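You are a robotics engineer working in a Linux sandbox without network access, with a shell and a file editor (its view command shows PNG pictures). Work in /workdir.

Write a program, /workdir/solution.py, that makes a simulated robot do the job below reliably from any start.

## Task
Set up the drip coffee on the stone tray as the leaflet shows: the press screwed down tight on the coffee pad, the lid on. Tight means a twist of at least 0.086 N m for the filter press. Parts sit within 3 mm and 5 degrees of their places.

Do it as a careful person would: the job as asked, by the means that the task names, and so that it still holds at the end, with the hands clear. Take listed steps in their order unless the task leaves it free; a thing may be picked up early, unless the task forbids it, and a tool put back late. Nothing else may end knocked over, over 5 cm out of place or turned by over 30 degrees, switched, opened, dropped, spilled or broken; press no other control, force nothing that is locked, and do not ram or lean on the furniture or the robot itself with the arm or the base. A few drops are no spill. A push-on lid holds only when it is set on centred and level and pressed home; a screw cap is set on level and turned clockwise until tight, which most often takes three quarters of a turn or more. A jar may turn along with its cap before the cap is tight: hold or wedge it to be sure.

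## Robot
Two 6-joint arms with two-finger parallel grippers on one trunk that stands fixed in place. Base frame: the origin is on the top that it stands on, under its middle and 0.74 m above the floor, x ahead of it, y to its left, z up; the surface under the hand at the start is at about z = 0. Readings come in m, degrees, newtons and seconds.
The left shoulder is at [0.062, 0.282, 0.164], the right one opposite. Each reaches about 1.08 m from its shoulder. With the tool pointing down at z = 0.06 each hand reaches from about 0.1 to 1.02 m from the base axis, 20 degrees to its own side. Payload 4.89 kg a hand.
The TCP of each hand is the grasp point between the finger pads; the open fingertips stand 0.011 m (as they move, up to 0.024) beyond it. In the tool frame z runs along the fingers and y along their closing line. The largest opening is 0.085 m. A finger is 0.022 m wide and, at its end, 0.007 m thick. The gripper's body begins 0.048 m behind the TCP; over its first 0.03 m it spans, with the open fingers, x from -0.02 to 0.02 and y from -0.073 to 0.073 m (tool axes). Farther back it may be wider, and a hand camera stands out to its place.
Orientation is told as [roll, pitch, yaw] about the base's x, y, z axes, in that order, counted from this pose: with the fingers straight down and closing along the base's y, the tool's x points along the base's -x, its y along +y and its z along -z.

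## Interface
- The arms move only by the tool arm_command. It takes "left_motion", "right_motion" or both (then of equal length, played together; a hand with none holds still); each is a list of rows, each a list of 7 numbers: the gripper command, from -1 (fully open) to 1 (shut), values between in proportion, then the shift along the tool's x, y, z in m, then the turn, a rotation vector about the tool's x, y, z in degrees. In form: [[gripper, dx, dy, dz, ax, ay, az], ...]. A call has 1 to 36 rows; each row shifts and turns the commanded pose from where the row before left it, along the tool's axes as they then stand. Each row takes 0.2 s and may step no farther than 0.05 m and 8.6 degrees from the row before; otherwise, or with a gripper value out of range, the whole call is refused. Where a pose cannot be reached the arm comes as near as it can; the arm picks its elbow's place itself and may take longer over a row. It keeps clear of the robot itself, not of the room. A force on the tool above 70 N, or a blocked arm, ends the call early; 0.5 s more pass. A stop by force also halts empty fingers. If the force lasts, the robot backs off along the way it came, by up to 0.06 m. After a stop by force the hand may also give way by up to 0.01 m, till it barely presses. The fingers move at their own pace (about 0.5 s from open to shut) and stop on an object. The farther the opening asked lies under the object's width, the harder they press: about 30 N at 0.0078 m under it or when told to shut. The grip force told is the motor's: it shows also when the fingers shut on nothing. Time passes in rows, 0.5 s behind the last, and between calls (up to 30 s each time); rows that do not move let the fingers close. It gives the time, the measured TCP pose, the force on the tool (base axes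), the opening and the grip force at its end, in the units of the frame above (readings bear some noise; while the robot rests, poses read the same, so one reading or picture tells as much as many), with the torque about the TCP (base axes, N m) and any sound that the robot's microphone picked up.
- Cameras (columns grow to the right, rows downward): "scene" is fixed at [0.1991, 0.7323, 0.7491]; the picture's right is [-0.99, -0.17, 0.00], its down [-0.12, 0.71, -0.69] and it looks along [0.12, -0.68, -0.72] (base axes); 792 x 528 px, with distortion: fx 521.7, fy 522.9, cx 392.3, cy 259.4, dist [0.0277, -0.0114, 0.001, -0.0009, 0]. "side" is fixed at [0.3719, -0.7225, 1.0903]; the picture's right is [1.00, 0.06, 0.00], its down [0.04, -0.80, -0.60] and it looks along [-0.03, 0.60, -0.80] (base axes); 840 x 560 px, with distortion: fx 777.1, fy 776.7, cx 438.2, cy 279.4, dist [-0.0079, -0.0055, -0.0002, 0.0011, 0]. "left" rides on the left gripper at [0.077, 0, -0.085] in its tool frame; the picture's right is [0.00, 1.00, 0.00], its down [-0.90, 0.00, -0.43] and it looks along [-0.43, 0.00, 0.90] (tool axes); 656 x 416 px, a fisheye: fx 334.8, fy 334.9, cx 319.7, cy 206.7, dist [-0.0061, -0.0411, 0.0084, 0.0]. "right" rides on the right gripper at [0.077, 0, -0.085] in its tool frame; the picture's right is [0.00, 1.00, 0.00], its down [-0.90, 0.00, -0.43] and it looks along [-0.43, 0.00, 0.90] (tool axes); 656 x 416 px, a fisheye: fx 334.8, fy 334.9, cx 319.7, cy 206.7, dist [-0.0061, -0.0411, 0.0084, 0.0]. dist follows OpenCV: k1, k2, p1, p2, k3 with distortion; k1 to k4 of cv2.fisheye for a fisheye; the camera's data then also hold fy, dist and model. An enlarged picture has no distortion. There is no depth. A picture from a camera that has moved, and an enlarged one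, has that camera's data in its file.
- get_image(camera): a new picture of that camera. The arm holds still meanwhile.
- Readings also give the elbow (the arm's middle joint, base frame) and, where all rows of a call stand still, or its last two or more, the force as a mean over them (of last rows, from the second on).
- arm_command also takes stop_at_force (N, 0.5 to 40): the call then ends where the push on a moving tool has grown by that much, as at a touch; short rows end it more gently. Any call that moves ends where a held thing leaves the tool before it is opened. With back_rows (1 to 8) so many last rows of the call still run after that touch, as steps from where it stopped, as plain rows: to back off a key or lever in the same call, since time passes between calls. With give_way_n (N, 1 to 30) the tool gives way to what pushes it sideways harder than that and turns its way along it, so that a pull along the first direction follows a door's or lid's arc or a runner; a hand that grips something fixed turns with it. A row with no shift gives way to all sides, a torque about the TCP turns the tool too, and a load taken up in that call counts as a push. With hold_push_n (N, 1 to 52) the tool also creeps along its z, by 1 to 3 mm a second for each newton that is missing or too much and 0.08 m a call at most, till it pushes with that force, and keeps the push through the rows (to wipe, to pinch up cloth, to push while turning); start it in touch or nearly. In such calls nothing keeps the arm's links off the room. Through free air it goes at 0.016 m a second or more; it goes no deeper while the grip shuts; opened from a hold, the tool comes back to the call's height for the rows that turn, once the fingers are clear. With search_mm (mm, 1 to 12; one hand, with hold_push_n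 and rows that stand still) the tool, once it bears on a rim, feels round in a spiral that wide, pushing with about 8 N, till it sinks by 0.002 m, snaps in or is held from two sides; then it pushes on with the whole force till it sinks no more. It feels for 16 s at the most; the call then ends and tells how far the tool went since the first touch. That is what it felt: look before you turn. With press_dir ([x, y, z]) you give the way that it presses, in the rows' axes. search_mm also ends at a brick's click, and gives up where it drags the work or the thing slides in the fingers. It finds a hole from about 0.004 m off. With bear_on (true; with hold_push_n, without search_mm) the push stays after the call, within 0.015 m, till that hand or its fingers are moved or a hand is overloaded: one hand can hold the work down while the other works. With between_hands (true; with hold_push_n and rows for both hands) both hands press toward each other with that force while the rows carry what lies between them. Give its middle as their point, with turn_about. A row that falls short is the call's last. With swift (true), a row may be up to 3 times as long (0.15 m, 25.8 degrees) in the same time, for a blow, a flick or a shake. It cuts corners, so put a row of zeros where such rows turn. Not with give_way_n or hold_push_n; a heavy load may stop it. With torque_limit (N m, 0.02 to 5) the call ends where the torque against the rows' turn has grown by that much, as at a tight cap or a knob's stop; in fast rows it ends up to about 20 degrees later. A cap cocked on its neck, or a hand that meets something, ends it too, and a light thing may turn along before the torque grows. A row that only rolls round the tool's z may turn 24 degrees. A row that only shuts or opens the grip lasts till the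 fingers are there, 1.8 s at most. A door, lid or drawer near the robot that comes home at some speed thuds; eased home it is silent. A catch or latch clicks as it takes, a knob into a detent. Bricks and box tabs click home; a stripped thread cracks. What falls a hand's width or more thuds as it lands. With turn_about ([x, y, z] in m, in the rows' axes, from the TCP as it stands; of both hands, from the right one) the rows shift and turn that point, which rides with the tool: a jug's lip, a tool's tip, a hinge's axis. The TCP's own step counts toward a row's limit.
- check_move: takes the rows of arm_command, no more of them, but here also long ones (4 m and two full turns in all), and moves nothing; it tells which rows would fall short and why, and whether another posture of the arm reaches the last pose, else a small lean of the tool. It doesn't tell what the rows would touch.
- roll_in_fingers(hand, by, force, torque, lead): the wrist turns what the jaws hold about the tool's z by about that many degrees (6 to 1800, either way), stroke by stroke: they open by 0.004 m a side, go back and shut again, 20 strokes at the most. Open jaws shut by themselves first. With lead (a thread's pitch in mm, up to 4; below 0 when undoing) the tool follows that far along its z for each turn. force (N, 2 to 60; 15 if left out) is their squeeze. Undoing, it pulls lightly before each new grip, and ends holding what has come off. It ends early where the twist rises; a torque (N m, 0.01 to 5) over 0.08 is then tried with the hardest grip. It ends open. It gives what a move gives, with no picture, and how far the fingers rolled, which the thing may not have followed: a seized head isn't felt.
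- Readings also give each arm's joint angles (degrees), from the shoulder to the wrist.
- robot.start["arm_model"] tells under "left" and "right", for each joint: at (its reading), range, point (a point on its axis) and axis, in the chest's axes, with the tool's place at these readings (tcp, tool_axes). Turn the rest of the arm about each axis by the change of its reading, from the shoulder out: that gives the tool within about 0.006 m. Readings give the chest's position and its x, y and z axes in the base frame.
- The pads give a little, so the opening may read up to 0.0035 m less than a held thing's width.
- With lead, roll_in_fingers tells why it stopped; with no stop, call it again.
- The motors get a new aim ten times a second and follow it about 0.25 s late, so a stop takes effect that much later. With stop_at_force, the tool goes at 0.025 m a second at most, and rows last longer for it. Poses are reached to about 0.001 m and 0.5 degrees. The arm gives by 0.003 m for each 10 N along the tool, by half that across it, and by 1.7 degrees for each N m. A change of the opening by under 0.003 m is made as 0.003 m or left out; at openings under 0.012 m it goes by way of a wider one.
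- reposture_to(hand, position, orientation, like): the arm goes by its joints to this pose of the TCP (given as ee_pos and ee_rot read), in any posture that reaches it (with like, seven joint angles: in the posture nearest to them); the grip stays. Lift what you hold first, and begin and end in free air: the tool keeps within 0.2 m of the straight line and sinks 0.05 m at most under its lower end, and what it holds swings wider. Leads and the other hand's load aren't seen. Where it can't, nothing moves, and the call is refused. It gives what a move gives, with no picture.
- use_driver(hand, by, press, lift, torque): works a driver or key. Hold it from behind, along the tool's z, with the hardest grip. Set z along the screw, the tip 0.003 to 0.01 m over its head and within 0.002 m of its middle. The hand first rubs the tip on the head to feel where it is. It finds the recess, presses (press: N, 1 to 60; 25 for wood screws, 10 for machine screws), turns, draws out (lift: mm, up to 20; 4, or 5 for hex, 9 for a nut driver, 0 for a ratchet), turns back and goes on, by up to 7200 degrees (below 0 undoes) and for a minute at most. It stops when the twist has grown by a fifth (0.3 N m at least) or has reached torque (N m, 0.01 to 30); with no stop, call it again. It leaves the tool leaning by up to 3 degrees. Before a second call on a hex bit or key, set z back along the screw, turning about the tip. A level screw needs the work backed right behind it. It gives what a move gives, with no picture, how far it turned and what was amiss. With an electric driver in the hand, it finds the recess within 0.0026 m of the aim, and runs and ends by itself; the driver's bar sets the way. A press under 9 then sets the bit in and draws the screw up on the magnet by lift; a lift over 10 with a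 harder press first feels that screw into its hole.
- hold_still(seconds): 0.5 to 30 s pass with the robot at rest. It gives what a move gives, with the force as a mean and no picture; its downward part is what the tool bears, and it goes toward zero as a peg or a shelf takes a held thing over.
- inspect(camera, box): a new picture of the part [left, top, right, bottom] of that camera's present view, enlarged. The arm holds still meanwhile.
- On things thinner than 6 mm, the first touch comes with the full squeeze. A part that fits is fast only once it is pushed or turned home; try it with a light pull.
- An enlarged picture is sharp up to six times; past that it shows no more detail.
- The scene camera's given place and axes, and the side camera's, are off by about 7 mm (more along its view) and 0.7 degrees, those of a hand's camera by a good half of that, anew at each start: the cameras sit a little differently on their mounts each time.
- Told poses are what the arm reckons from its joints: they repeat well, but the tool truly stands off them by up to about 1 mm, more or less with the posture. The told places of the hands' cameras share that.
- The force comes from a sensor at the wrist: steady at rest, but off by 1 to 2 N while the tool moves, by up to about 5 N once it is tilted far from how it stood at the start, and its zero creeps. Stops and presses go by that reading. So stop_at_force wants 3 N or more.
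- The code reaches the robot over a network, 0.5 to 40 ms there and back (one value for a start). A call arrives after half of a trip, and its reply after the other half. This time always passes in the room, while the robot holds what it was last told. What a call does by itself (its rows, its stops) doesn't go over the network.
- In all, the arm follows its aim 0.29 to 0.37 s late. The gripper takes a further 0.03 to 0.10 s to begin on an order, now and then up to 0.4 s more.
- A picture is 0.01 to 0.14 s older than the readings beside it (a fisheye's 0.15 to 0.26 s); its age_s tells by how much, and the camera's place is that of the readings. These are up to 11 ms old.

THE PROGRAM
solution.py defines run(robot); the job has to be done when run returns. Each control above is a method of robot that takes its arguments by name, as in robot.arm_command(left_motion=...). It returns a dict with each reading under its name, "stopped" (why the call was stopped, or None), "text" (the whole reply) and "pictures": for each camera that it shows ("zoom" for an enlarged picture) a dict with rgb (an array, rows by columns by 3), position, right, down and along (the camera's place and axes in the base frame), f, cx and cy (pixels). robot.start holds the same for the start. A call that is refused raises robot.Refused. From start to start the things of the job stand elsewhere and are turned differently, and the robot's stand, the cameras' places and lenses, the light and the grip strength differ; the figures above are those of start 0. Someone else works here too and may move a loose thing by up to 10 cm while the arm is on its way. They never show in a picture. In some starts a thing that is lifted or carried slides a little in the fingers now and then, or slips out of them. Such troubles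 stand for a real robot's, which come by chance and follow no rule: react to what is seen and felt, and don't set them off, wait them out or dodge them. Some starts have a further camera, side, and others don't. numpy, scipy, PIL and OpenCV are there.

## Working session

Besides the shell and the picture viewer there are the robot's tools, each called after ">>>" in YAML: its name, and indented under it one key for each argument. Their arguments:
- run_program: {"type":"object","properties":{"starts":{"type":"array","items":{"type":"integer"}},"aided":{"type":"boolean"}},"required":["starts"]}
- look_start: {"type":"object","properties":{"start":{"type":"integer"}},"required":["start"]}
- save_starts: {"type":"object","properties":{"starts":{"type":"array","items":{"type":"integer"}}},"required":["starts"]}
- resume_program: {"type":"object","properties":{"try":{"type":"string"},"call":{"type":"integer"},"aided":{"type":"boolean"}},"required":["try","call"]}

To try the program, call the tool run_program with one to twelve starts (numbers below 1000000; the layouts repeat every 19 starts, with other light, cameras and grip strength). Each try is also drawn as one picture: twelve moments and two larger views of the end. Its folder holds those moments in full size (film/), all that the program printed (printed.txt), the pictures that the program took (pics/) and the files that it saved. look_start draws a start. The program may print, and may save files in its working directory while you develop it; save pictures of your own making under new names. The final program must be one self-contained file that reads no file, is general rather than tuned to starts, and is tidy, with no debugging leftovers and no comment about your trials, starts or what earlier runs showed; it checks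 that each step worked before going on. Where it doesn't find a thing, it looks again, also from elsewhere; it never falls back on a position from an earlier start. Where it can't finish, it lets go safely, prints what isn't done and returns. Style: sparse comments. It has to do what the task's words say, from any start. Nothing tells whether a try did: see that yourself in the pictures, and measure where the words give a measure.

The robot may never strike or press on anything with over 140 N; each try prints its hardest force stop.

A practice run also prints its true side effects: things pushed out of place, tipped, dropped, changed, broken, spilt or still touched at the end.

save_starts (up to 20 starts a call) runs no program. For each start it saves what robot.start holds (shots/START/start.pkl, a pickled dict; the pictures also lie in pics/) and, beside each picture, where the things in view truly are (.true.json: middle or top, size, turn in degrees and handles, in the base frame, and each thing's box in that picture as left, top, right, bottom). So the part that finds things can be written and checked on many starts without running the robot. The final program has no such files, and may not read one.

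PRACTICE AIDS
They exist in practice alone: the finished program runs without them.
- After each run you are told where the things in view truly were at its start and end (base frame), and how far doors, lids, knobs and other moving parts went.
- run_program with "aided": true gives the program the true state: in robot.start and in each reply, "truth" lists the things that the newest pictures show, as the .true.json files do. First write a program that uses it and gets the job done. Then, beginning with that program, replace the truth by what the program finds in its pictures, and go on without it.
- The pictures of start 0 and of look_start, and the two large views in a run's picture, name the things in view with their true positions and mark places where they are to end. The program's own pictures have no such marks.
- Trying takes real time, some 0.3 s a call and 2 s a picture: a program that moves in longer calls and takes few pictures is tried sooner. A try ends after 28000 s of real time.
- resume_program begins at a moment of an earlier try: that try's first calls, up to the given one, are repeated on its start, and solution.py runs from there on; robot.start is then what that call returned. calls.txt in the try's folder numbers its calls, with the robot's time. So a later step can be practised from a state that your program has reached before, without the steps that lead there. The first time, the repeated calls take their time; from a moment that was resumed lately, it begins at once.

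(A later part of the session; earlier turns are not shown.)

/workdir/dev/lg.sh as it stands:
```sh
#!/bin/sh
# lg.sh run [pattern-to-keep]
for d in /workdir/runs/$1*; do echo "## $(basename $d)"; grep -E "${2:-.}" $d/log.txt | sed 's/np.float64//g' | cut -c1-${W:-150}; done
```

```bash
cd /workdir; W=170 dev/lg.sh 016_start20
```

```text
## 016_start20
[ 38   51.4] spot 8 views; leaflet (492.7 56.4 0.0 y2.3 t0.0)
[ 38   51.4]      tray (284.0 30.0 0.0 y-90.0 t0.0) true(285 30 0 y-90 t0)
[ 38   51.4]      bowl (330.0 284.0 0.0 y0.0 t0.0) true(332 283 0 y47 t0)
[ 38   51.4]      glass (328.0 -162.0 0.0 y0.0 t0.0) true(328 -161 0 y-36 t0)
[ 38   51.4]      plate (58.0 168.0 0.0 y0.0 t0.0) true(56 171 0 y104 t0)
[ 38   51.4]      chamber (230.0 -304.0 0.0 y0.0 t0.0) true(232 -304 0 y-9 t0)
[ 38   51.4]      pad (172.0 186.0 0.0 y0.0 t0.0) true(172 186 0 y52 t0)
[ 38   51.4]      press (406.0 14.0 0.0 y0.0 t0.0) true(405 13 0 y90 t0)
[ 38   51.4]      lid (138.0 30.0 0.0 y0.0 t0.0) true(140 29 0 y-135 t0)
[ 62   84.6] mount [-0.0019 -0.0019  0.0039 -0.168   0.026  -0.1593] [0.2846 0.0302] miss 0.31 6 true(285 30 0 y-90 t0)
[ 88  116.0] mount [ 0.0053 -0.0004 -0.005  -0.024  -0.1615 -0.0249] [0.2841 0.0307] miss 0.39 6 true(285 30 0 y-90 t0)
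[ 88  116.0] spot 8 views; leaflet (492.7 56.4 0.0 y2.3 t0.0)
[ 88  116.0]      bowl (330.0 284.0 0.0 y0.0 t0.0) true(332 283 0 y47 t0)
[ 88  116.0]      glass (328.0 -162.0 0.0 y0.0 t0.0) true(328 -161 0 y-36 t0)
[ 88  116.0]      plate (54.0 170.0 0.0 y0.0 t0.0) true(56 171 0 y104 t0)
[ 88  116.0]      chamber (232.0 -304.0 0.0 y0.0 t0.0) true(232 -304 0 y-9 t0)
[ 88  116.0]      pad (170.0 186.0 0.0 y0.0 t0.0) true(172 186 0 y52 t0)
[ 88  116.0]      press (404.0 12.0 0.0 y0.0 t0.0) true(405 13 0 y90 t0)
[ 88  116.0]      lid (138.0 30.0 0.0 y0.0 t0.0) true(140 29 0 y-135 t0)
[ 88  116.0] ==== add bowl
[ 88  116.0] grasps bowl 83 left (380.6 284.0 57.8 y90.0 t9.0) 
[ 93  126.4] look approach l bowl (331.9 283.6 0.2 y0.0 t0.2) [0.5] true(332 283 0 y47 t0)
[ 93  126.4] grasps bowl 86 left (382.5 283.4 57.9 y90.0 t9.0) 
[ 98  132.5] look pick_up l bowl (332.0 283.3 0.1 y-0.0 t0.5) [0.45] true(332 283 0 y47 t0)
[100  134.9]    MOVED arm_command warming bowl [332, 283, 25] -> [330, 283, 26] t 1 y 46.0
[100  134.9] grip l 0.0000 -> 0.0043 F27.1 f[-0.2  0.6  0.1] 
[104  140.3] look check_load l bowl (329.6 283.3 106.2 y0.0 t1.3) [0.41] true(330 283 105 y46 t1)
[110  148.2] look set_down l tray (284.8 30.1 -0.2 y-90.0 t0.3) [0.99] true(285 30 0 y-90 t0)
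[113  151.9] look check_load l bowl (284.1 29.5 32.1 y-30.1 t0.2) [0.46] true(284 30 31 y16 t1)
[115  156.4]    STOP row 13 (left hand): touch [(13, 0.072, [-0.7, 0.7, -1.5])]
[116  157.5]    MOVED arm_command warming bowl [285, 31, 40] -> [285, 30, 39] t 0 y 17.0
[121  162.2] look look_down l bowl (284.4 30.8 14.2 y-30.0 t0.3) [0.46] true(285 30 14 y17 t0)
[121  162.2] fault bowl 0.17 target (284.7 30.2 13.8 y-90.0 t0.0) 
[121  162.2] ==== add glass
[121  162.2] grasps glass 44 left (328.0 -162.0 77.8 y45.0 t0.0) 
[126  167.1] look approach l glass (327.6 -160.5 0.1 y-0.0 t0.3) [0.67] true(328 -161 0 y-36 t0)
[126  167.1] grasps glass 44 left (327.4 -160.9 78.0 y45.0 t0.0) 
[131  172.9] look pick_up l glass (327.6 -160.8 0.2 y-0.0 t0.3) [0.61] true(328 -161 0 y-36 t0)
[133  175.9]    MOVED arm_command coffee glass [328, -161, 43] -> [327, -160, 43] t 0 y -36.0
[133  175.9] grip l 0.0530 -> 0.0616 F29.2 f[-0.7  1.5  2.6] 
[137  181.3] look check_load l glass (326.6 -159.7 104.3 y-0.0 t0.3) [0.55] true(327 -160 104 y-36 t0)
[142  187.4] look set_down l bowl (284.7 31.0 13.9 y-30.0 t0.3) [0.42] true(285 30 14 y17 t0)
[142  187.4] fault bowl 0.22 target (284.7 30.2 13.8 y-90.0 t0.0) 
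[145  190.7] look check_load l glass (284.7 29.9 75.9 y10.2 t0.1) [0.62] true(285 30 76 y-26 t0)
[146  195.5]    STOP row 19 (left hand): touch [(19, 0.1029, [-0.5, -0.1, 0.5])]
[152  201.1] look look_down l glass (284.8 30.2 25.3 y10.0 t0.3) [0.77] true(285 30 25 y-26 t0)
[152  201.1] fault glass 0.21 target (284.6 30.5 24.9 y-90.0 t0.0) 
[152  201.1] ==== add plate
[152  201.1] grasps plate 57 left (83.7 140.3 35.1 y45.0 t0.0) 
[157  206.8] look approach l plate (55.6 171.6 0.2 y-0.0 t0.4) [0.84] true(56 171 0 y104 t0)
[157  206.8] grasps plate 59 left (85.2 141.8 35.2 y45.0 t0.0) 
[162  213.9] look pick_up l plate (55.5 171.0 -0.1 y-0.0 t0.4) [0.66] true(56 171 0 y104 t0)
[164  216.2]    MOVED arm_command filter plate [56, 171, 9] -> [57, 171, 9] t 0 y 103.0
[164  216.2] grip l 0.0000 -> 0.0032 F25.3 f[-0.3 -0.3  1. ] 
[168  221.6] look check_load l plate (55.4 170.9 104.9 y-0.0 t0.3) [0.66] true(56 171 105 y103 t0)
[172  226.7] look set_down l glass (285.1 30.2 24.8 y10.0 t0.4) [0.74] true(285 30 25 y-26 t0)
[172  226.7] fault glass 0.25 target (284.6 30.5 24.9 y-90.0 t0.0) 
[175  230.4] look check_load l plate (284.9 30.1 121.8 y9.8 t0.3) [0.66] true(285 30 122 y112 t0)
[177  235.0]    STOP row 13 (left hand): touch [(13, 0.1378, [-0.5, 0.3, 0.2])]
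[183  240.4] look look_down l plate (285.2 30.0 103.0 y10.0 t0.4) [0.76] true(285 30 103 y113 t0)
[183  240.4] fault plate 0.13 target (284.8 30.0 102.8 y-90.0 t0.0) 
[183  240.4] ==== add chamber
[187  246.0] check_tray (284.7 30.2 -0.2 y-90.0 t0.0)true(285 30 0 y-90 t0) 
[187  246.0] grasps chamber 7 left (232.0 -304.0 53.1 y0.0 t0.0) 
[192  251.8] look approach l chamber (231.1 -303.2 0.2 y-8.8 t0.1) [0.76] true(232 -304 0 y-9 t0)
[192  251.8] grasps chamber 7 left (231.2 -303.3 53.2 y-8.8 t0.0) 
[197  258.4] look pick_up l chamber (230.9 -303.2 -0.3 y-8.4 t0.1) [0.77] true(232 -304 0 y-9 t0)
[199  260.7]    MOVED arm_command filter chamber [232, -304, 29] -> [231, -303, 29] t 0 y -9.0
[199  260.7] grip l 0.0500 -> 0.0592 F25.5 f[-0.9  0.9  1.7] 
[203  266.1] look check_load l chamber (230.8 -301.6 104.2 y-8.5 t0.1) [0.71] true(231 -302 105 y-9 t0)
[207  272.7] look set_down l plate (285.0 30.0 102.7 y10.0 t0.3) [0.74] true(285 30 103 y113 t0)
[207  272.7] fault plate 0.05 target (284.8 30.0 102.8 y-90.0 t0.0) 
[210  276.3] look check_load l chamber (285.5 31.2 132.4 y89.8 t0.3) [0.73] true(286 31 132 y90 t0)
[212  281.4]    STOP row 15 (left hand): touch [(15, 0.1584, [-0.6, 0.6, 1.3])]
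[218  287.0] look look_down l chamber (284.9 30.0 104.8 y89.8 t0.1) [0.71] true(285 30 105 y90 t0)
[218  287.0] fault chamber 0.06 target (284.8 30.1 104.7 y-90.0 t0.0) 
[218  287.0] ==== add pad
[218  287.0] grasps pad 45 left (170.0 186.0 28.0 y105.0 t0.0) 
[223  291.7] look approach l pad (171.3 186.2 0.6 y-0.0 t0.5) [0.8] true(172 186 0 y52 t0)
[223  291.7] grasps pad 45 left (171.3 186.1 28.6 y105.0 t0.0) 
[228  298.8] look pick_up l pad (171.3 185.5 -0.0 y-0.0 t0.3) [0.74] true(172 186 0 y52 t0)
[230  301.2]    MOVED arm_command coffee pad [172, 186, 7] -> [171, 186, 7] t 0 y 52.0
[230  301.2] grip l 0.0470 -> 0.0508 F17.5 f[-0.5  0.3 -0.2] 
[234  306.6] look check_load l pad (170.4 185.4 104.5 y-0.0 t0.5) [0.76] true(171 186 105 y52 t0)
[238  310.6] look set_down l chamber (284.9 30.0 104.6 y89.9 t0.2) [0.61] true(285 30 105 y90 t0)
[241  314.2] look check_load l pad (284.5 29.4 175.4 y-10.1 t0.2) [0.76] true(285 30 175 y42 t0)
[244  319.8]    MOVED arm_command coffee pad [285, 30, 162] -> [285, 30, 123] t 0 y 42.0
[249  324.2] look look_down l pad (285.1 30.6 115.1 y-10.0 t0.6) [0.65] true(285 30 115 y42 t0)
[249  324.2] fault pad 0.24 target (284.8 29.8 114.6 y-90.0 t0.0) 
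[249  324.2] ==== add press
[249  324.2] grasps press 6 right (404.0 12.0 57.6 y180.0 t0.0) 
[256  338.6] look approach r press (405.1 12.8 0.7 y-79.0 t2.3) [0.28] true(405 13 0 y90 t0)
[256  338.6] grasps press 4 right (405.0 12.9 58.3 y101.0 t0.0) 
[260  343.2] look approach r press (404.9 13.1 0.3 y-89.9 t0.3) [0.89] true(405 13 0 y90 t0)
[260  343.2] grasps press 20 right (404.9 13.1 57.9 y90.1 t0.0) 
[265  350.1] look pick_up r press (404.9 13.4 0.1 y-90.0 t0.2) [0.85] true(405 13 0 y90 t0)
[267  352.5] grip r 0.0000 -> 0.0067 F30.1 f[-0.2  0.   0.4] 
[271  357.9] look check_load r press (403.3 12.9 104.9 y-89.9 t0.3) [0.78] true(404 13 105 y90 t0)
[277  364.8] look set_down r chamber (284.8 30.7 104.9 y90.0 t0.3) [0.6] true(285 30 105 y90 t0)
[280  368.4] look check_load r press (284.5 30.4 175.3 y-70.1 t0.2) [0.78] true(285 30 175 y110 t0)
[281  373.2]    MOVED arm_command filter plate [285, 30, 112] -> [286, 30, 112] t 0 y 113.0
[281  373.2]    MOVED arm_command filter chamber [285, 30, 134] -> [286, 30, 134] t 0 y 90.0
[281  373.2]    STOP row 18 (right hand): touch [(18, 0.1898, [-0.5, 0.5, 0.6])]
[282  374.3]    MOVED arm_command filter plate [286, 30, 112] -> [285, 30, 112] t 0 y 113.0
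[282  374.3]    MOVED arm_command filter chamber [286, 30, 134] -> [286, 31, 134] t 0 y 90.0
[282  374.3]    MOVED arm_command coffee pad [285, 30, 123] -> [285, 30, 122] t 0 y 42.0
[282  374.3]    MOVED arm_command filter press [286, 30, 155] -> [286, 31, 155] t 0 y 110.0
[287  378.9] look look_down r press (285.0 31.0 132.6 y-69.2 t0.8) [0.9] true(286 31 132 y110 t0)
[287  378.9] fault press 0.22 target (284.8 30.5 131.9 y-90.0 t0.0) 
[287  378.9] ==== screw_press 
[290  380.2] look look_down r chamber (284.8 30.6 104.8 y90.3 t0.5) [0.62] true(286 31 105 y90 t0)
[290  380.2] holds 14 left z=[-0.1498 -0.9789 -0.1392] x=[ 0.021   0.1376 -0.9903] low -120 
[298  399.8]    MOVED arm_command filter plate [285, 30, 112] -> [284, 29, 112] t 0 y 112.0
[298  399.8]    MOVED arm_command filter chamber [286, 31, 134] -> [285, 30, 134] t 0 y 90.0
[298  399.8]    MOVED arm_command coffee pad [285, 30, 122] -> [285, 29, 122] t 0 y 42.0
[298  399.8]    MOVED arm_command filter press [286, 31, 155] -> [285, 30, 155] t 0 y 110.0
[298  399.8] grip l 0.0500 -> 0.0583 F29.5 f[6.3 0.8 0.5] 
[302  405.4] look look_down r chamber (284.0 30.0 105.0 y89.9 t0.3) [0.61] true(285 30 105 y90 t0)
[302  405.4] look straighten r press (284.2 30.0 132.4 y-70.4 t0.5) [0.93] true(285 30 132 y110 t0)
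[302  405.4] fault chamber 0.18 target (284.8 30.1 104.7 y-90.0 t0.0) 
[307  415.4]    MOVED arm_command filter chamber [285, 30, 134] -> [284, 30, 134] t 0 y 90.0
[307  415.4]    MOVED arm_command filter press [285, 30, 155] -> [284, 30, 155] t 0 y 109.0
[307  415.4] grip r 0.0000 -> 0.0067 F29.9 f[1.  0.2 0.8] 
[308  416.2]    MOVED arm_command coffee glass [285, 30, 68] -> [285, 30, 67] t 0 y -26.0
[310  419.4]    MOVED arm_command coffee glass [285, 30, 67] -> [285, 30, 68] t 0 y -26.0
[310  419.4]    MOVED arm_command filter chamber [284, 30, 134] -> [285, 30, 134] t 0 y 90.0
[310  419.4]    MOVED arm_command filter press [284, 30, 155] -> [285, 30, 155] t 0 y 60.0
[313  423.9]    MOVED arm_command filter chamber [285, 30, 134] -> [284, 30, 134] t 0 y 90.0
[313  423.9]    MOVED arm_command coffee pad [285, 29, 122] -> [285, 30, 122] t 0 y 42.0
[313  423.9]    MOVED arm_command filter press [285, 30, 155] -> [284, 30, 155] t 0 y 60.0
[313  423.9] grip r 0.0000 -> 0.0067 F30.1 f[ 1.  -0.5 -0.4] 
[314  424.8]    MOVED arm_command coffee glass [285, 30, 68] -> [285, 30, 67] t 0 y -26.0
[314  424.8]    MOVED arm_command coffee pad [285, 30, 122] -> [285, 29, 122] t 0 y 42.0
[315  428.5]    MOVED arm_command coffee glass [285, 30, 67] -> [285, 30, 68] t 0 y -26.0
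[315  428.5]    MOVED arm_command coffee pad [285, 29, 122] -> [284, 29, 122] t 0 y 42.0
[315  428.5]    MOVED arm_command filter press [284, 30, 155] -> [284, 30, 154] t 0 y -120.0
[316  430.5]    MOVED arm_command filter plate [284, 29, 112] -> [284, 30, 112] t 0 y 112.0
[316  430.5]    MOVED arm_command filter chamber [284, 30, 134] -> [285, 30, 134] t 0 y 90.0
[316  430.5]    MOVED arm_command coffee pad [284, 29, 122] -> [285, 30, 122] t 0 y 42.0
[316  430.5]    MOVED arm_command filter press [284, 30, 154] -> [285, 30, 154] t 0 y -120.0
[319  434.8]    MOVED arm_command filter chamber [285, 30, 134] -> [284, 30, 134] t 0 y 90.0
[319  434.8]    MOVED arm_command filter press [285, 30, 154] -> [284, 30, 154] t 0 y -120.0
[319  434.8] grip r 0.0000 -> 0.0067 F29.4 f[ 0.6 -0.5  0.1] 
[320  435.7]    MOVED arm_command coffee glass [285, 30, 68] -> [285, 30, 67] t 0 y -26.0
[320  435.7]    MOVED arm_command filter chamber [284, 30, 134] -> [285, 30, 134] t 0 y 90.0
[321  439.4]    MOVED arm_command filter chamber [285, 30, 134] -> [284, 30, 134] t 0 y 90.0
[321  439.4]    MOVED arm_command coffee pad [285, 30, 122] -> [284, 30, 122] t 0 y 42.0
[322  440.5]    MOVED arm_command coffee glass [285, 30, 67] -> [285, 30, 68] t 0 y -26.0
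[322  440.5]    MOVED arm_command filter chamber [284, 30, 134] -> [285, 30, 134] t 0 y 90.0
[322  440.5]    MOVED arm_command coffee pad [284, 30, 122] -> [285, 30, 122] t 0 y 42.0
[322  440.5]    MOVED arm_command filter press [284, 30, 154] -> [285, 30, 154] t 0 y 60.0
[325  444.8] grip r 0.0000 -> 0.0067 F29.2 f[ 0.3 -0.5  0.3] 
[326  445.7]    MOVED arm_command coffee glass [285, 30, 68] -> [285, 30, 67] t 0 y -26.0
[327  449.4]    MOVED arm_command coffee glass [285, 30, 67] -> [285, 30, 68] t 0 y -26.0
[327  449.4]    MOVED arm_command filter chamber [285, 30, 134] -> [284, 30, 134] t 0 y 90.0
[327  449.4]    MOVED arm_command coffee pad [285, 30, 122] -> [284, 29, 122] t 0 y 42.0
[327  449.4]    MOVED arm_command filter press [285, 30, 154] -> [283, 30, 153] t 0 y -120.0
[328  451.3]    MOVED arm_command filter plate [284, 30, 112] -> [285, 30, 112] t 0 y 113.0
[328  451.3]    MOVED arm_command filter chamber [284, 30, 134] -> [285, 30, 134] t 0 y 90.0
[328  451.3]    MOVED arm_command coffee pad [284, 29, 122] -> [285, 30, 122] t 0 y 42.0
[328  451.3]    MOVED arm_command filter press [283, 30, 153] -> [285, 30, 153] t 0 y -120.0
[331  455.6] grip r 0.0000 -> 0.0067 F29.6 f[ 0.  -0.5  0.7] 
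[332  456.5]    MOVED arm_command coffee glass [285, 30, 68] -> [285, 30, 67] t 0 y -26.0
[333  460.2]    MOVED arm_command coffee glass [285, 30, 67] -> [285, 29, 68] t 0 y -26.0
[333  460.2]    MOVED arm_command filter plate [285, 30, 112] -> [284, 30, 112] t 0 y 112.0
[333  460.2]    MOVED arm_command filter chamber [285, 30, 134] -> [284, 30, 134] t 0 y 90.0
[333  460.2]    MOVED arm_command coffee pad [285, 30, 122] -> [284, 30, 122] t 0 y 42.0
[333  460.2]    MOVED arm_command filter press [285, 30, 153] -> [284, 30, 153] t 0 y 60.0
[334  462.1]    MOVED arm_command coffee glass [285, 29, 68] -> [285, 30, 68] t 0 y -26.0
[334  462.1]    MOVED arm_command filter plate [284, 30, 112] -> [285, 30, 112] t 0 y 113.0
[334  462.1]    MOVED arm_command filter chamber [284, 30, 134] -> [285, 30, 134] t 0 y 90.0
[334  462.1]    MOVED arm_command coffee pad [284, 30, 122] -> [285, 30, 122] t 0 y 43.0
[334  462.1]    MOVED arm_command filter press [284, 30, 153] -> [285, 30, 153] t 0 y 60.0
[337  466.9] grip r 0.0000 -> 0.0067 F30.2 f[ 0.  -0.1  0.4] 
[338  467.8]    MOVED arm_command coffee glass [285, 30, 68] -> [285, 30, 67] t 0 y -26.0
[339  471.5]    MOVED arm_command coffee glass [285, 30, 67] -> [285, 29, 67] t 0 y -26.0
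[339  471.5]    MOVED arm_command filter plate [285, 30, 112] -> [284, 30, 112] t 0 y 112.0
[339  471.5]    MOVED arm_command filter chamber [285, 30, 134] -> [284, 30, 134] t 0 y 90.0
[339  471.5]    MOVED arm_command coffee pad [285, 30, 122] -> [284, 30, 122] t 0 y 42.0
[339  471.5]    MOVED arm_command filter press [285, 30, 153] -> [284, 30, 152] t 0 y -120.0
[340  472.8]    MOVED arm_command coffee glass [285, 29, 67] -> [285, 29, 68] t 0 y -26.0
[340  472.8]    MOVED arm_command filter plate [284, 30, 112] -> [285, 30, 112] t 0 y 113.0
[340  472.8]    MOVED arm_command filter chamber [284, 30, 134] -> [285, 30, 134] t 0 y 90.0
[340  472.8]    MOVED arm_command coffee pad [284, 30, 122] -> [285, 30, 122] t 0 y 43.0
[340  472.8]    MOVED arm_command filter press [284, 30, 152] -> [285, 30, 152] t 0 y -120.0
[343  477.3]    MOVED arm_command filter chamber [285, 30, 134] -> [284, 30, 134] t 0 y 90.0
[343  477.3]    MOVED arm_command filter press [285, 30, 152] -> [284, 30, 152] t 0 y -120.0
[343  477.3] grip r 0.0000 -> 0.0067 F29.9 f[ 0.5 -0.7 -0.2] 
[344  478.2]    MOVED arm_command coffee glass [285, 29, 68] -> [285, 30, 67] t 0 y -26.0
[344  478.2]    MOVED arm_command filter chamber [284, 30, 134] -> [285, 30, 134] t 0 y 90.0
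[344  478.2]    MOVED arm_command filter press [284, 30, 152] -> [285, 30, 152] t 0 y -120.0
[345  481.3]    MOVED arm_command coffee glass [285, 30, 67] -> [285, 29, 68] t 0 y -26.0
[345  481.3]    MOVED arm_command filter plate [285, 30, 112] -> [284, 30, 112] t 0 y 112.0
[345  481.3]    MOVED arm_command filter chamber [285, 30, 134] -> [284, 30, 134] t 0 y 91.0
[345  481.3]    MOVED arm_command coffee pad [285, 30, 122] -> [284, 30, 123] t 0 y 44.0
[345  481.3]    MOVED arm_command filter press [285, 30, 152] -> [284, 30, 152] t 0 y 107.0
[345  481.3]    STOP row 13 (right hand): the torque grew by the amount asked [(15, 0.1895, [0.3, 2.9, 0.5])]
[346  482.4]    MOVED arm_command coffee glass [285, 29, 68] -> [285, 29, 67] t 0 y -26.0
[346  482.4]    MOVED arm_command filter plate [284, 30, 112] -> [284, 28, 112] t 0 y 112.0
[346  482.4]    MOVED arm_command filter chamber [284, 30, 134] -> [284, 28, 134] t 0 y 90.0
[346  482.4]    MOVED arm_command coffee pad [284, 30, 123] -> [284, 28, 122] t 0 y 42.0
[346  482.4]    MOVED arm_command filter press [284, 30, 152] -> [284, 28, 152] t 0 y 106.0
[347  483.4]    rest [(-0.97, [5.9, 4.5, 1.9]), (0.19, [-0.3, -2.6, 1.4])]
[348  484.5]    MOVED arm_command filter chamber [284, 28, 134] -> [284, 27, 134] t 0 y 90.0
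[348  484.5]    MOVED arm_command coffee pad [284, 28, 122] -> [284, 27, 122] t 0 y 42.0
[348  484.5]    MOVED arm_command filter press [284, 28, 152] -> [284, 27, 152] t 0 y 103.0
[349  485.5]    MOVED hold_still filter chamber [284, 27, 134] -> [284, 28, 134] t 0 y 90.0
[349  485.5]    MOVED hold_still filter press [284, 27, 152] -> [284, 28, 152] t 0 y 102.0
[349  485.5]    rest [(-1.23, [4.5, 5.5, 1.6]), (0.46, [1.0, -4.8, 0.1])]
[350  487.0]    MOVED arm_command coffee glass [285, 29, 67] -> [285, 29, 68] t 0 y -26.0
[350  487.0]    MOVED arm_command filter plate [284, 28, 112] -> [285, 30, 112] t 0 y 113.0
[350  487.0]    MOVED arm_command filter chamber [284, 28, 134] -> [284, 29, 134] t 0 y 90.0
[350  487.0]    MOVED arm_command coffee pad [284, 27, 122] -> [284, 29, 122] t 0 y 43.0
[350  487.0]    MOVED arm_command filter press [284, 28, 152] -> [284, 29, 152] t 0 y 103.0
[351  489.5] turn_press  
[355  492.0] look look_down r chamber (283.1 29.0 105.0 y90.2 t0.9) [0.65] true(284 29 105 y90 t0)
[355  492.0] look straighten r press (283.7 28.7 129.2 y-77.3 t0.5) [0.93] true(284 29 129 y103 t0)
[355  492.0] fault chamber 0.60 target (284.8 30.1 104.7 y-90.0 t0.0) 
[356  494.0]    MOVED arm_command filter plate [285, 30, 112] -> [285, 31, 112] t 0 y 113.0
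[356  494.0]    MOVED arm_command filter chamber [284, 29, 134] -> [285, 30, 134] t 0 y 90.0
[356  494.0]    MOVED arm_command coffee pad [284, 29, 122] -> [285, 30, 122] t 0 y 43.0
[356  494.0]    MOVED arm_command filter press [284, 29, 152] -> [285, 30, 152] t 0 y 103.0
[360  495.9] look look_down r chamber (284.2 30.4 104.9 y90.5 t0.7) [0.66] true(285 30 105 y90 t0)
[360  495.9] look straighten r press (284.4 30.0 129.2 y-76.7 t0.7) [0.93] true(285 30 129 y103 t0)
[360  495.9] fault chamber 0.13 target (284.8 30.1 104.7 y-90.0 t0.0) 
[365  509.4] screw_press  cpu4.3
[365  509.4] ==== add lid
[365  509.4] grasps lid 42 right (138.0 30.0 50.3 y-30.0 t0.0) 
[371  515.5] look approach r lid (138.8 29.5 -0.0 y0.0 t0.3) [0.99] true(140 29 0 y-135 t0)
[371  515.5] grasps lid 46 right (138.8 29.5 50.2 y-30.0 t0.0) 
[376  521.9] look pick_up r lid (139.4 29.1 -0.3 y0.0 t0.3) [0.75] true(140 29 0 y-135 t0)
[378  524.1]    MOVED arm_command filter lid [140, 29, 19] -> [139, 29, 19] t 0 y -135.0
[378  524.1] grip r 0.0000 -> 0.0180 F30.1 f[-0.3  0.5 -0.6] 
[382  529.6] look check_load r lid (139.5 28.5 104.1 y0.0 t0.4) [0.54] true(140 28 105 y-135 t0)
[388  536.7] look set_down r chamber (284.3 30.3 105.0 y90.5 t0.6) [0.57] true(285 30 105 y90 t0)
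[391  540.4] look check_load r lid (284.4 29.9 188.4 y-9.7 t0.8) [0.57] true(285 30 189 y-145 t0)
[394  546.8]    MOVED arm_command filter lid [285, 31, 176] -> [285, 30, 175] t 0 y -145.0
[399  551.0] look look_down r lid (284.5 30.0 156.5 y-10.0 t0.3) [0.97] true(285 30 157 y-145 t0)
[399  551.0] fault lid 0.16 target (284.8 30.1 157.0 y-90.0 t0.0) 
[401  556.0] end cpu 39.615978091
```

View /workdir/runs/016_start20/film.png

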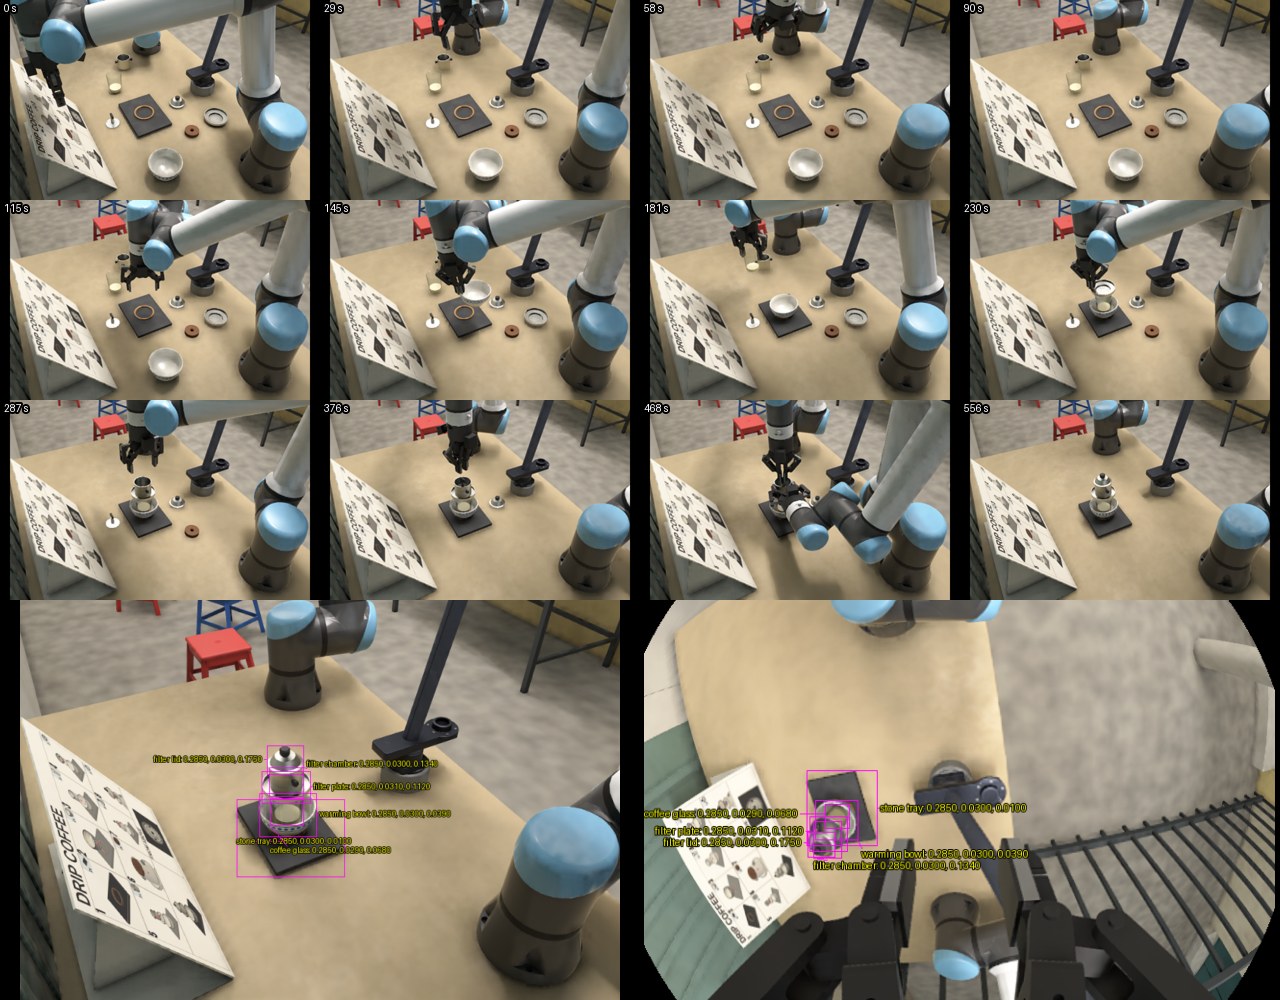

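```bash
cd /workdir && for s in 21 23; do grep -v MOVED runs/016_start$s/log.txt | sed -n '/screw_press/,$p' | cut -c1-170 | head -36; done
```

```text
[290  386.7] ==== screw_press 
[294  389.0] look look_down r chamber (247.8 210.9 105.0 y-74.7 t0.5) [0.56] true(248 211 105 y105 t0)
[294  389.0] holds 13 right z=[-0.2613  0.9552 -0.1392] x=[ 0.0367 -0.1342 -0.9903] low -180 
[300  402.0] grip r 0.0500 -> 0.0592 F22.1 f[-2.9  0.  -0.6] 
[304  407.0] look look_down l chamber (248.0 211.0 104.8 y-74.9 t0.5) [0.6] true(248 212 105 y105 t0)
[304  407.0] look straighten l press (247.8 211.4 132.3 y44.9 t0.8) [0.91] true(248 212 132 y-134 t0)
[304  407.0] fault chamber 0.52 target (246.4 210.8 105.0 y-74.0 t0.0) 
[309  410.9] look look_down l chamber (245.7 211.1 104.8 y-73.9 t0.8) [0.62] true(246 211 105 y106 t0)
[309  410.9] look straighten l press (246.3 210.8 132.3 y46.2 t0.2) [0.91] true(246 211 132 y-133 t0)
[309  410.9] fault chamber 0.05 target (246.4 210.8 105.0 y-74.0 t0.0) 
[314  421.2] grip l 0.0000 -> 0.0067 F27.5 f[0.  0.4 0. ] 
[320  429.2] grip l 0.0000 -> 0.0067 F27.9 f[ 1.2 -0.8 -0.2] 
[326  439.3] grip l 0.0000 -> 0.0067 F28.1 f[ 1.2 -1.   0.2] 
[332  450.5] grip l 0.0000 -> 0.0067 F27.6 f[0.9 0.1 0.3] 
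[338  462.0] grip l 0.0000 -> 0.0067 F27.5 f[ 1.  -0.6  0. ] 
[344  473.2] grip l 0.0000 -> 0.0067 F27.9 f[ 1.1 -0.2  0.2] 
[350  484.2] grip l 0.0000 -> 0.0067 F28.2 f[ 0.5 -0.7  0.3] 
[352  488.3]    STOP row 14 (left hand): the torque grew by the amount asked [(15, 0.1896, [0.5, 0.4, 0.1])]
[354  490.4]    rest [(0.17, [0.6, -0.7, -1.0]), (-0.65, [-2.1, 1.4, -0.2])]
[356  492.6]    rest [(0.2, [1.0, -0.2, -0.2]), (-0.64, [-2.3, 0.6, -0.1])]
[358  494.7]    rest [(0.22, [1.0, 0.2, -1.0]), (-0.73, [-1.9, 0.1, 0.8])]
[360  498.4] turn_press  
[364  500.9] look look_down l chamber (246.7 211.2 104.7 y-83.6 t0.6) [0.56] true(247 212 105 y96 t0)
[364  500.9] look straighten l press (246.5 211.8 129.4 y24.4 t1.1) [0.96] true(247 212 129 y-147 t0)
[364  500.9] fault chamber 1.93 target (246.4 210.8 105.0 y-74.0 t0.0) 
[369  506.5] look look_down l chamber (247.5 210.5 104.8 y-74.0 t1.1) [0.56] true(247 212 105 y106 t0)
[369  506.5] look straighten l press (246.7 211.0 129.5 y41.4 t1.8) [0.96] true(247 212 129 y-137 t0)
[369  506.5] fault chamber 0.08 target (246.4 210.8 105.0 y-74.0 t0.0) 
[371  511.0] bring no way right (-38.0 -207.0 616.3 y80.0 t0.0) 
[371  511.0] screw_press TROUBLE the right arm has no clear way back
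[374  517.7] recover  
[374  517.7] ==== add lid
[374  517.7] grasps lid 45 left (444.0 102.0 50.3 y-135.0 t0.0) 
[374  517.7] bring no way right (-38.0 -207.0 616.3 y80.0 t0.0) 
[374  517.7] pick_up TROUBLE the right arm has no clear way back
[377  520.9] recover  
[288  377.4] ==== screw_press 
[292  379.7] look look_down r chamber (215.7 90.7 104.8 y96.4 t0.3) [0.58] true(217 91 105 y97 t0)
[292  379.7] holds 10 right z=[-0.1103  0.9841 -0.1392] x=[ 0.0155 -0.1383 -0.9903] low -180 
[299  395.0] grip r 0.0500 -> 0.0592 F34.2 f[-3.   2.2 -1.6] 
[303  400.0] look look_down l chamber (215.0 91.7 104.8 y97.3 t0.1) [0.62] true(215 92 105 y98 t0)
[303  400.0] look straighten l press (215.2 91.7 132.3 y-42.6 t0.3) [0.95] true(215 92 132 y137 t0)
[303  400.0] fault chamber 0.36 target (216.0 91.2 104.9 y-84.0 t0.0) 
[308  403.8] look look_down l chamber (215.7 91.0 104.5 y96.3 t0.2) [0.62] true(216 91 105 y97 t0)
[308  403.8] look straighten l press (215.8 90.9 132.0 y-44.7 t0.5) [0.96] true(216 91 132 y136 t0)
[308  403.8] fault chamber 0.14 target (216.0 91.2 104.9 y-84.0 t0.0) 
[313  411.1] grip l 0.0000 -> 0.0068 F35.0 f[-0.2 -0.9  0. ] 
[319  420.6] grip l 0.0000 -> 0.0068 F35.0 f[ 0.6 -1.   0.9] 
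[325  430.5] grip l 0.0000 -> 0.0068 F35.1 f[ 1.2 -0.6 -0.2] 
[331  440.6] grip l 0.0000 -> 0.0068 F34.6 f[ 1.2 -0.2  0.4] 
[337  450.5] grip l 0.0000 -> 0.0068 F34.7 f[1.3 0.3 1.2] 
[343  460.8] grip l 0.0000 -> 0.0068 F34.6 f[0.8 0.4 0.9] 
[349  470.7] grip l 0.0000 -> 0.0068 F35.2 f[ 0.2 -0.5  0.5] 
[351  473.2]    STOP row 6 (left hand): the torque grew by the amount asked [(15, 0.1892, [0.5, -0.7, 0.2])]
[353  475.3]    rest [(0.34, [1.3, -1.7, 0.3]), (-0.73, [-4.0, 3.1, 1.2])]
[355  478.9] turn_press  
[359  481.4] look look_down l chamber (216.2 90.7 104.8 y96.2 t0.3) [0.62] true(217 90 105 y96 t0)
[359  481.4] look straighten l press (216.5 90.7 129.3 y-51.1 t0.8) [0.96] true(217 90 129 y131 t0)
[359  481.4] fault chamber 0.24 target (216.0 91.2 104.9 y-84.0 t0.0) 
[361  486.0] bring no way right (-38.0 -207.0 616.3 y80.0 t0.0) 
[361  486.0] screw_press TROUBLE the right arm has no clear way back
[364  492.7] recover  
[364  492.7] ==== add lid
[364  492.7] grasps lid 12 left (174.0 -312.0 50.3 y-90.0 t0.0) 
[364  492.7] bring no way right (-38.0 -207.0 616.3 y80.0 t0.0) 
[364  492.7] pick_up TROUBLE the right arm has no clear way back
[367  495.9] recover  
[367  495.9] ==== add lid
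[367  495.9] grasps lid 12 left (174.0 -312.0 50.3 y-90.0 t0.0) 
[367  495.9] bring no way right (-38.0 -207.0 616.3 y80.0 t0.0) 
[367  495.9] pick_up TROUBLE the right arm has no clear way back
[370  499.1] recover  
```

```bash
cd /workdir && W=150 dev/lg.sh 016 'TROUBLE|no way|check:|search|None|rest |holds|SOUND|torque grew|cpu' | grep -v 'way back' | uniq -f3 | head -90
```

```text
## 016_start20
[290  380.2] holds 14 left z=[-0.1498 -0.9789 -0.1392] x=[ 0.021   0.1376 -0.9903] low -120 
[345  481.3]    STOP row 13 (right hand): the torque grew by the amount asked [(15, 0.1895, [0.3, 2.9, 0.5])]
[347  483.4]    rest [(-0.97, [5.9, 4.5, 1.9]), (0.19, [-0.3, -2.6, 1.4])]
[349  485.5]    rest [(-1.23, [4.5, 5.5, 1.6]), (0.46, [1.0, -4.8, 0.1])]
[365  509.4] screw_press  cpu4.3
[401  556.0] end cpu 39.615978091
## 016_start21
[186  249.7] bring no way right (261.7 240.0 390.1 y61.8 t25.5) 
[294  389.0] holds 13 right z=[-0.2613  0.9552 -0.1392] x=[ 0.0367 -0.1342 -0.9903] low -180 
[352  488.3]    STOP row 14 (left hand): the torque grew by the amount asked [(15, 0.1896, [0.5, 0.4, 0.1])]
[354  490.4]    rest [(0.17, [0.6, -0.7, -1.0]), (-0.65, [-2.1, 1.4, -0.2])]
[356  492.6]    rest [(0.2, [1.0, -0.2, -0.2]), (-0.64, [-2.3, 0.6, -0.1])]
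[358  494.7]    rest [(0.22, [1.0, 0.2, -1.0]), (-0.73, [-1.9, 0.1, 0.8])]
[371  511.0] bring no way right (-38.0 -207.0 616.3 y80.0 t0.0) 
[394  541.0] end cpu 38.403626334
## 016_start23
[292  379.7] holds 10 right z=[-0.1103  0.9841 -0.1392] x=[ 0.0155 -0.1383 -0.9903] low -180 
[351  473.2]    STOP row 6 (left hand): the torque grew by the amount asked [(15, 0.1892, [0.5, -0.7, 0.2])]
[353  475.3]    rest [(0.34, [1.3, -1.7, 0.3]), (-0.73, [-4.0, 3.1, 1.2])]
[361  486.0] bring no way right (-38.0 -207.0 616.3 y80.0 t0.0) 
[387  525.4] end cpu 38.57038451
## 016_start24
[ 69   94.2] bring no way left (54.1 107.7 157.4 y-115.8 t28.0) 
[ 69   94.2] bring no way left (75.1 191.8 213.2 y-85.8 t0.0) 
[104  144.5] bring no way left (105.5 203.2 98.5 y66.6 t7.8) 
[104  144.5] bring no way left (119.7 190.9 98.5 y46.6 t7.8) 
[296  380.4] holds 22 right z=[-0.9822  0.1265 -0.1392] x=[ 0.138  -0.0178 -0.9903] low -180 
[355  475.7]    STOP row 7 (left hand): the torque grew by the amount asked [(15, 0.1894, [-0.4, -0.5, 0.2])]
[357  477.7]    rest [(0.34, [-0.8, -0.6, 0.3]), (-0.44, [2.1, -0.6, -1.1])]
[374  505.6] screw_press  cpu5.3
[408  551.9] end cpu 44.228217059
## 016_start26
[299  392.4] holds 11 right z=[-0.8975  0.4185 -0.1392] x=[ 0.1261 -0.0588 -0.9903] low -180 
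[357  491.3]    STOP row 3 (left hand): the torque grew by the amount asked [(15, 0.1897, [-0.7, -0.5, 1.2])]
[359  493.4]    rest [(0.27, [-0.3, 0.0, 1.5]), (-0.28, [1.1, -0.8, -3.1])]
[371  516.8] screw_press  cpu3.9
[403  560.4] end cpu 39.642945011
## 016_start28
[292  381.1] holds 6 right z=[-0.7194  0.6805 -0.1392] x=[ 0.1011 -0.0956 -0.9903] low -180 
[351  477.2]    STOP row 15 (left hand): the torque grew by the amount asked [(15, 0.1893, [-0.9, -0.2, 0.3])]
[353  479.3]    rest [(0.27, [0.6, -0.6, 0.5]), (-0.29, [-0.8, -1.2, 2.7])]
[365  502.4] screw_press  cpu4.7
[399  544.3] end cpu 40.405098676
```

```bash
cd /workdir && grep -E "mount|look_down|straighten|set_down|fault chamber" runs/016_start26/log.txt | cut -c1-150; grep MOVED runs/016_start26/log.txt | tail -12 | cut -c1-130
```

```text
[ 62   81.6] mount [ 0.0029 -0.007   0.0004 -0.1686  0.0565 -0.0842] [0.2633 0.2468] miss 0.26 6 true(263 246 0 y164 t0)
[ 88  113.0] mount [ 0.0006  0.0021 -0.0044 -0.0623 -0.0167  0.0115] [0.2643 0.2469] miss 0.38 6 true(263 246 0 y164 t0)
[110  144.3] look set_down l tray (263.1 246.9 -0.2 y-16.0 t0.4) [0.99] true(263 246 0 y164 t0)
[121  158.4] look look_down l bowl (263.3 247.6 14.1 y4.0 t0.1) [0.31] true(263 247 14 y-176 t0)
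[142  187.4] look set_down l bowl (263.0 247.5 14.1 y4.0 t0.2) [0.35] true(263 247 14 y-176 t0)
[153  201.9] look look_down l glass (263.3 247.3 25.2 y44.0 t0.2) [0.72] true(263 246 25 y148 t0)
[175  231.0] look set_down l glass (262.9 247.5 25.2 y44.0 t0.2) [0.73] true(263 246 25 y148 t0)
[186  244.5] look look_down l plate (264.4 247.4 102.8 y-56.0 t0.3) [0.75] true(265 246 103 y166 t0)
[213  281.0] look set_down l plate (265.1 247.4 102.9 y-56.0 t0.3) [0.75] true(265 246 103 y166 t0)
[224  295.2] look look_down l chamber (264.7 247.4 105.2 y-15.9 t0.3) [0.73] true(265 247 105 y164 t0)
[224  295.2] fault chamber 0.14 target (264.6 247.2 104.9 y-16.0 t0.0) 
[247  332.1] look set_down r chamber (264.3 247.1 104.9 y-16.6 t0.4) [0.57] true(265 247 105 y164 t0)
[258  345.7] look look_down r pad (265.1 248.2 115.5 y4.0 t0.6) [0.61] true(265 247 116 y178 t0)
[284  375.4] look set_down r chamber (265.2 247.1 104.5 y-16.2 t0.3) [0.57] true(265 247 105 y164 t0)
[295  390.2] look look_down r press (265.5 247.4 132.0 y-15.2 t0.5) [0.93] true(265 246 132 y165 t0)
[299  392.4] look look_down r chamber (265.8 247.5 104.2 y-16.0 t0.7) [0.55] true(265 247 105 y164 t0)
[309  413.9] look look_down l chamber (265.0 248.2 104.7 y-16.5 t0.2) [0.61] true(265 247 105 y164 t0)
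[309  413.9] look straighten l press (264.9 248.4 132.2 y-17.5 t0.8) [0.96] true(265 247 132 y164 t0)
[309  413.9] fault chamber 0.42 target (264.6 247.2 104.9 y-16.0 t0.0) 
[314  417.6] look look_down l chamber (265.1 247.6 104.7 y-15.8 t0.1) [0.61] true(265 246 105 y164 t0)
[314  417.6] look straighten l press (265.0 247.5 132.3 y-15.1 t0.4) [0.94] true(265 246 132 y165 t0)
[314  417.6] fault chamber 0.17 target (264.6 247.2 104.9 y-16.0 t0.0) 
[357  491.3]    STOP row 3 (left hand): the torque grew by the amount asked [(15, 0.1897, [-0.7, -0.5, 1.2])]
[365  499.5] look look_down l chamber (265.7 247.9 104.5 y-14.4 t0.3) [0.6] true(265 247 105 y166 t0)
[365  499.5] look straighten l press (265.5 247.7 128.8 y-16.3 t0.8) [0.95] true(265 247 129 y164 t0)
[365  499.5] fault chamber 0.34 target (264.6 247.2 104.9 y-16.0 t0.0) 
[390  542.3] look set_down l chamber (265.7 247.4 104.9 y-14.4 t0.3) [0.58] true(265 247 105 y166 t0)
[401  556.3] look look_down l lid (264.8 247.5 156.7 y24.0 t0.0) [0.97] true(265 247 157 y74 t0)
[352  485.0]    MOVED arm_command coffee pad [266, 247, 122] -> [264, 246, 122] t 0 y 179.0
[352  485.0]    MOVED arm_command filter press [266, 247, 152] -> [265, 246, 152] t 0 y -180.0
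[355  489.4]    MOVED arm_command filter plate [264, 246, 112] -> [264, 247, 112] t 0 y 166.0
[355  489.4]    MOVED arm_command filter chamber [265, 246, 134] -> [265, 247, 134] t 0 y 165.0
[355  489.4]    MOVED arm_command coffee pad [264, 246, 122] -> [264, 247, 122] t 0 y 179.0
[355  489.4]    MOVED arm_command filter press [265, 246, 152] -> [265, 247, 152] t 0 y 180.0
[356  490.2]    MOVED arm_command coffee glass [264, 246, 68] -> [264, 246, 67] t 0 y 147.0
[357  491.3]    MOVED arm_command coffee glass [264, 246, 67] -> [264, 246, 68] t 0 y 147.0
[366  501.3]    MOVED arm_command filter plate [264, 247, 112] -> [264, 246, 112] t 0 y 167.0
[366  501.3]    MOVED arm_command coffee pad [264, 247, 122] -> [265, 247, 122] t 0 y 180.0
[382  530.5]    MOVED arm_command filter lid [526, -76, 19] -> [527, -76, 19] t 0 y 50.0
[396  552.1]    MOVED arm_command filter lid [265, 246, 175] -> [265, 247, 175] t 0 y 74.0
```

```bash
cd /workdir && grep -n -B3 -A12 "left the tool" runs/015_start3/log.txt | cut -c1-190 | head -50; sed -n 1,3p runs/015_start3/calls.txt | cut -c1-200
```

```text
153-[420  509.4] grasps chamber 4 left (320.3 -296.6 53.0 y-108.9 t0.0) cpu0.0
154-[425  515.5] look pick_up #425 l chamber (320.3 -296.6 -0.2 y71.8 t0.2) [1.0] true(320 -298 0 y-109 t0) guess (320.3 -296.6 -0.0 y71.1 t0.0) cpu0.3
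155-[426  517.6] grip l 0.0540 -> 0.0591 F19.2 f[-1.8  1.2  4. ] cpu0.0
156:[428  521.5]    STOP stopped in row 9 (left hand): the held thing left the tool; the commanded pose is now the measured one [[-1.4, -0.4, 0.3]]
157-[428  521.5] pick_up TROUBLE the part slipped out of the left hand
158-[431  528.3] recover  cpu0.0
159-[435  532.7] check_tray (335.9 16.8 -0.3 y-78.0 t0.0)true(335 16 0 y-78 t0) cpu0.1
160-[435  532.7] grasps chamber 9 left (320.2 -296.4 53.1 y0.0 t0.0) cpu0.0
161-[440  538.3] look approach #440 l chamber None [0.08] true(261 -250 -1 y-144 t90) guess (320.2 -296.4 0.0 y0.0 t0.0) cpu0.1
162-[440  538.3] bring no way left (386.7 -324.9 290.1 y-60.0 t25.5) cpu0.0
163-[444  541.6] bring no way left (259.1 -381.7 290.1 y-130.0 t25.5) cpu0.0
164-[444  541.6] spot 1 views; leaflet (540.0 12.6 0.0 y-2.1 t0.0)
165-[444  541.6]      chamber None true(261 -250 -1 y-144 t90)
166-[478  584.3] spot 8 views; leaflet (540.0 12.6 0.0 y-2.1 t0.0)
167-[478  584.3]      chamber None true(261 -250 -1 y-144 t90)
168-[478  584.3]      pad (480.0 -64.0 0.0 y0.0 t0.0) true(481 -66 0 y-73 t0)
1 1.7 s arm_command
2 3.2 s arm_command
3 3.3 s check_move
```

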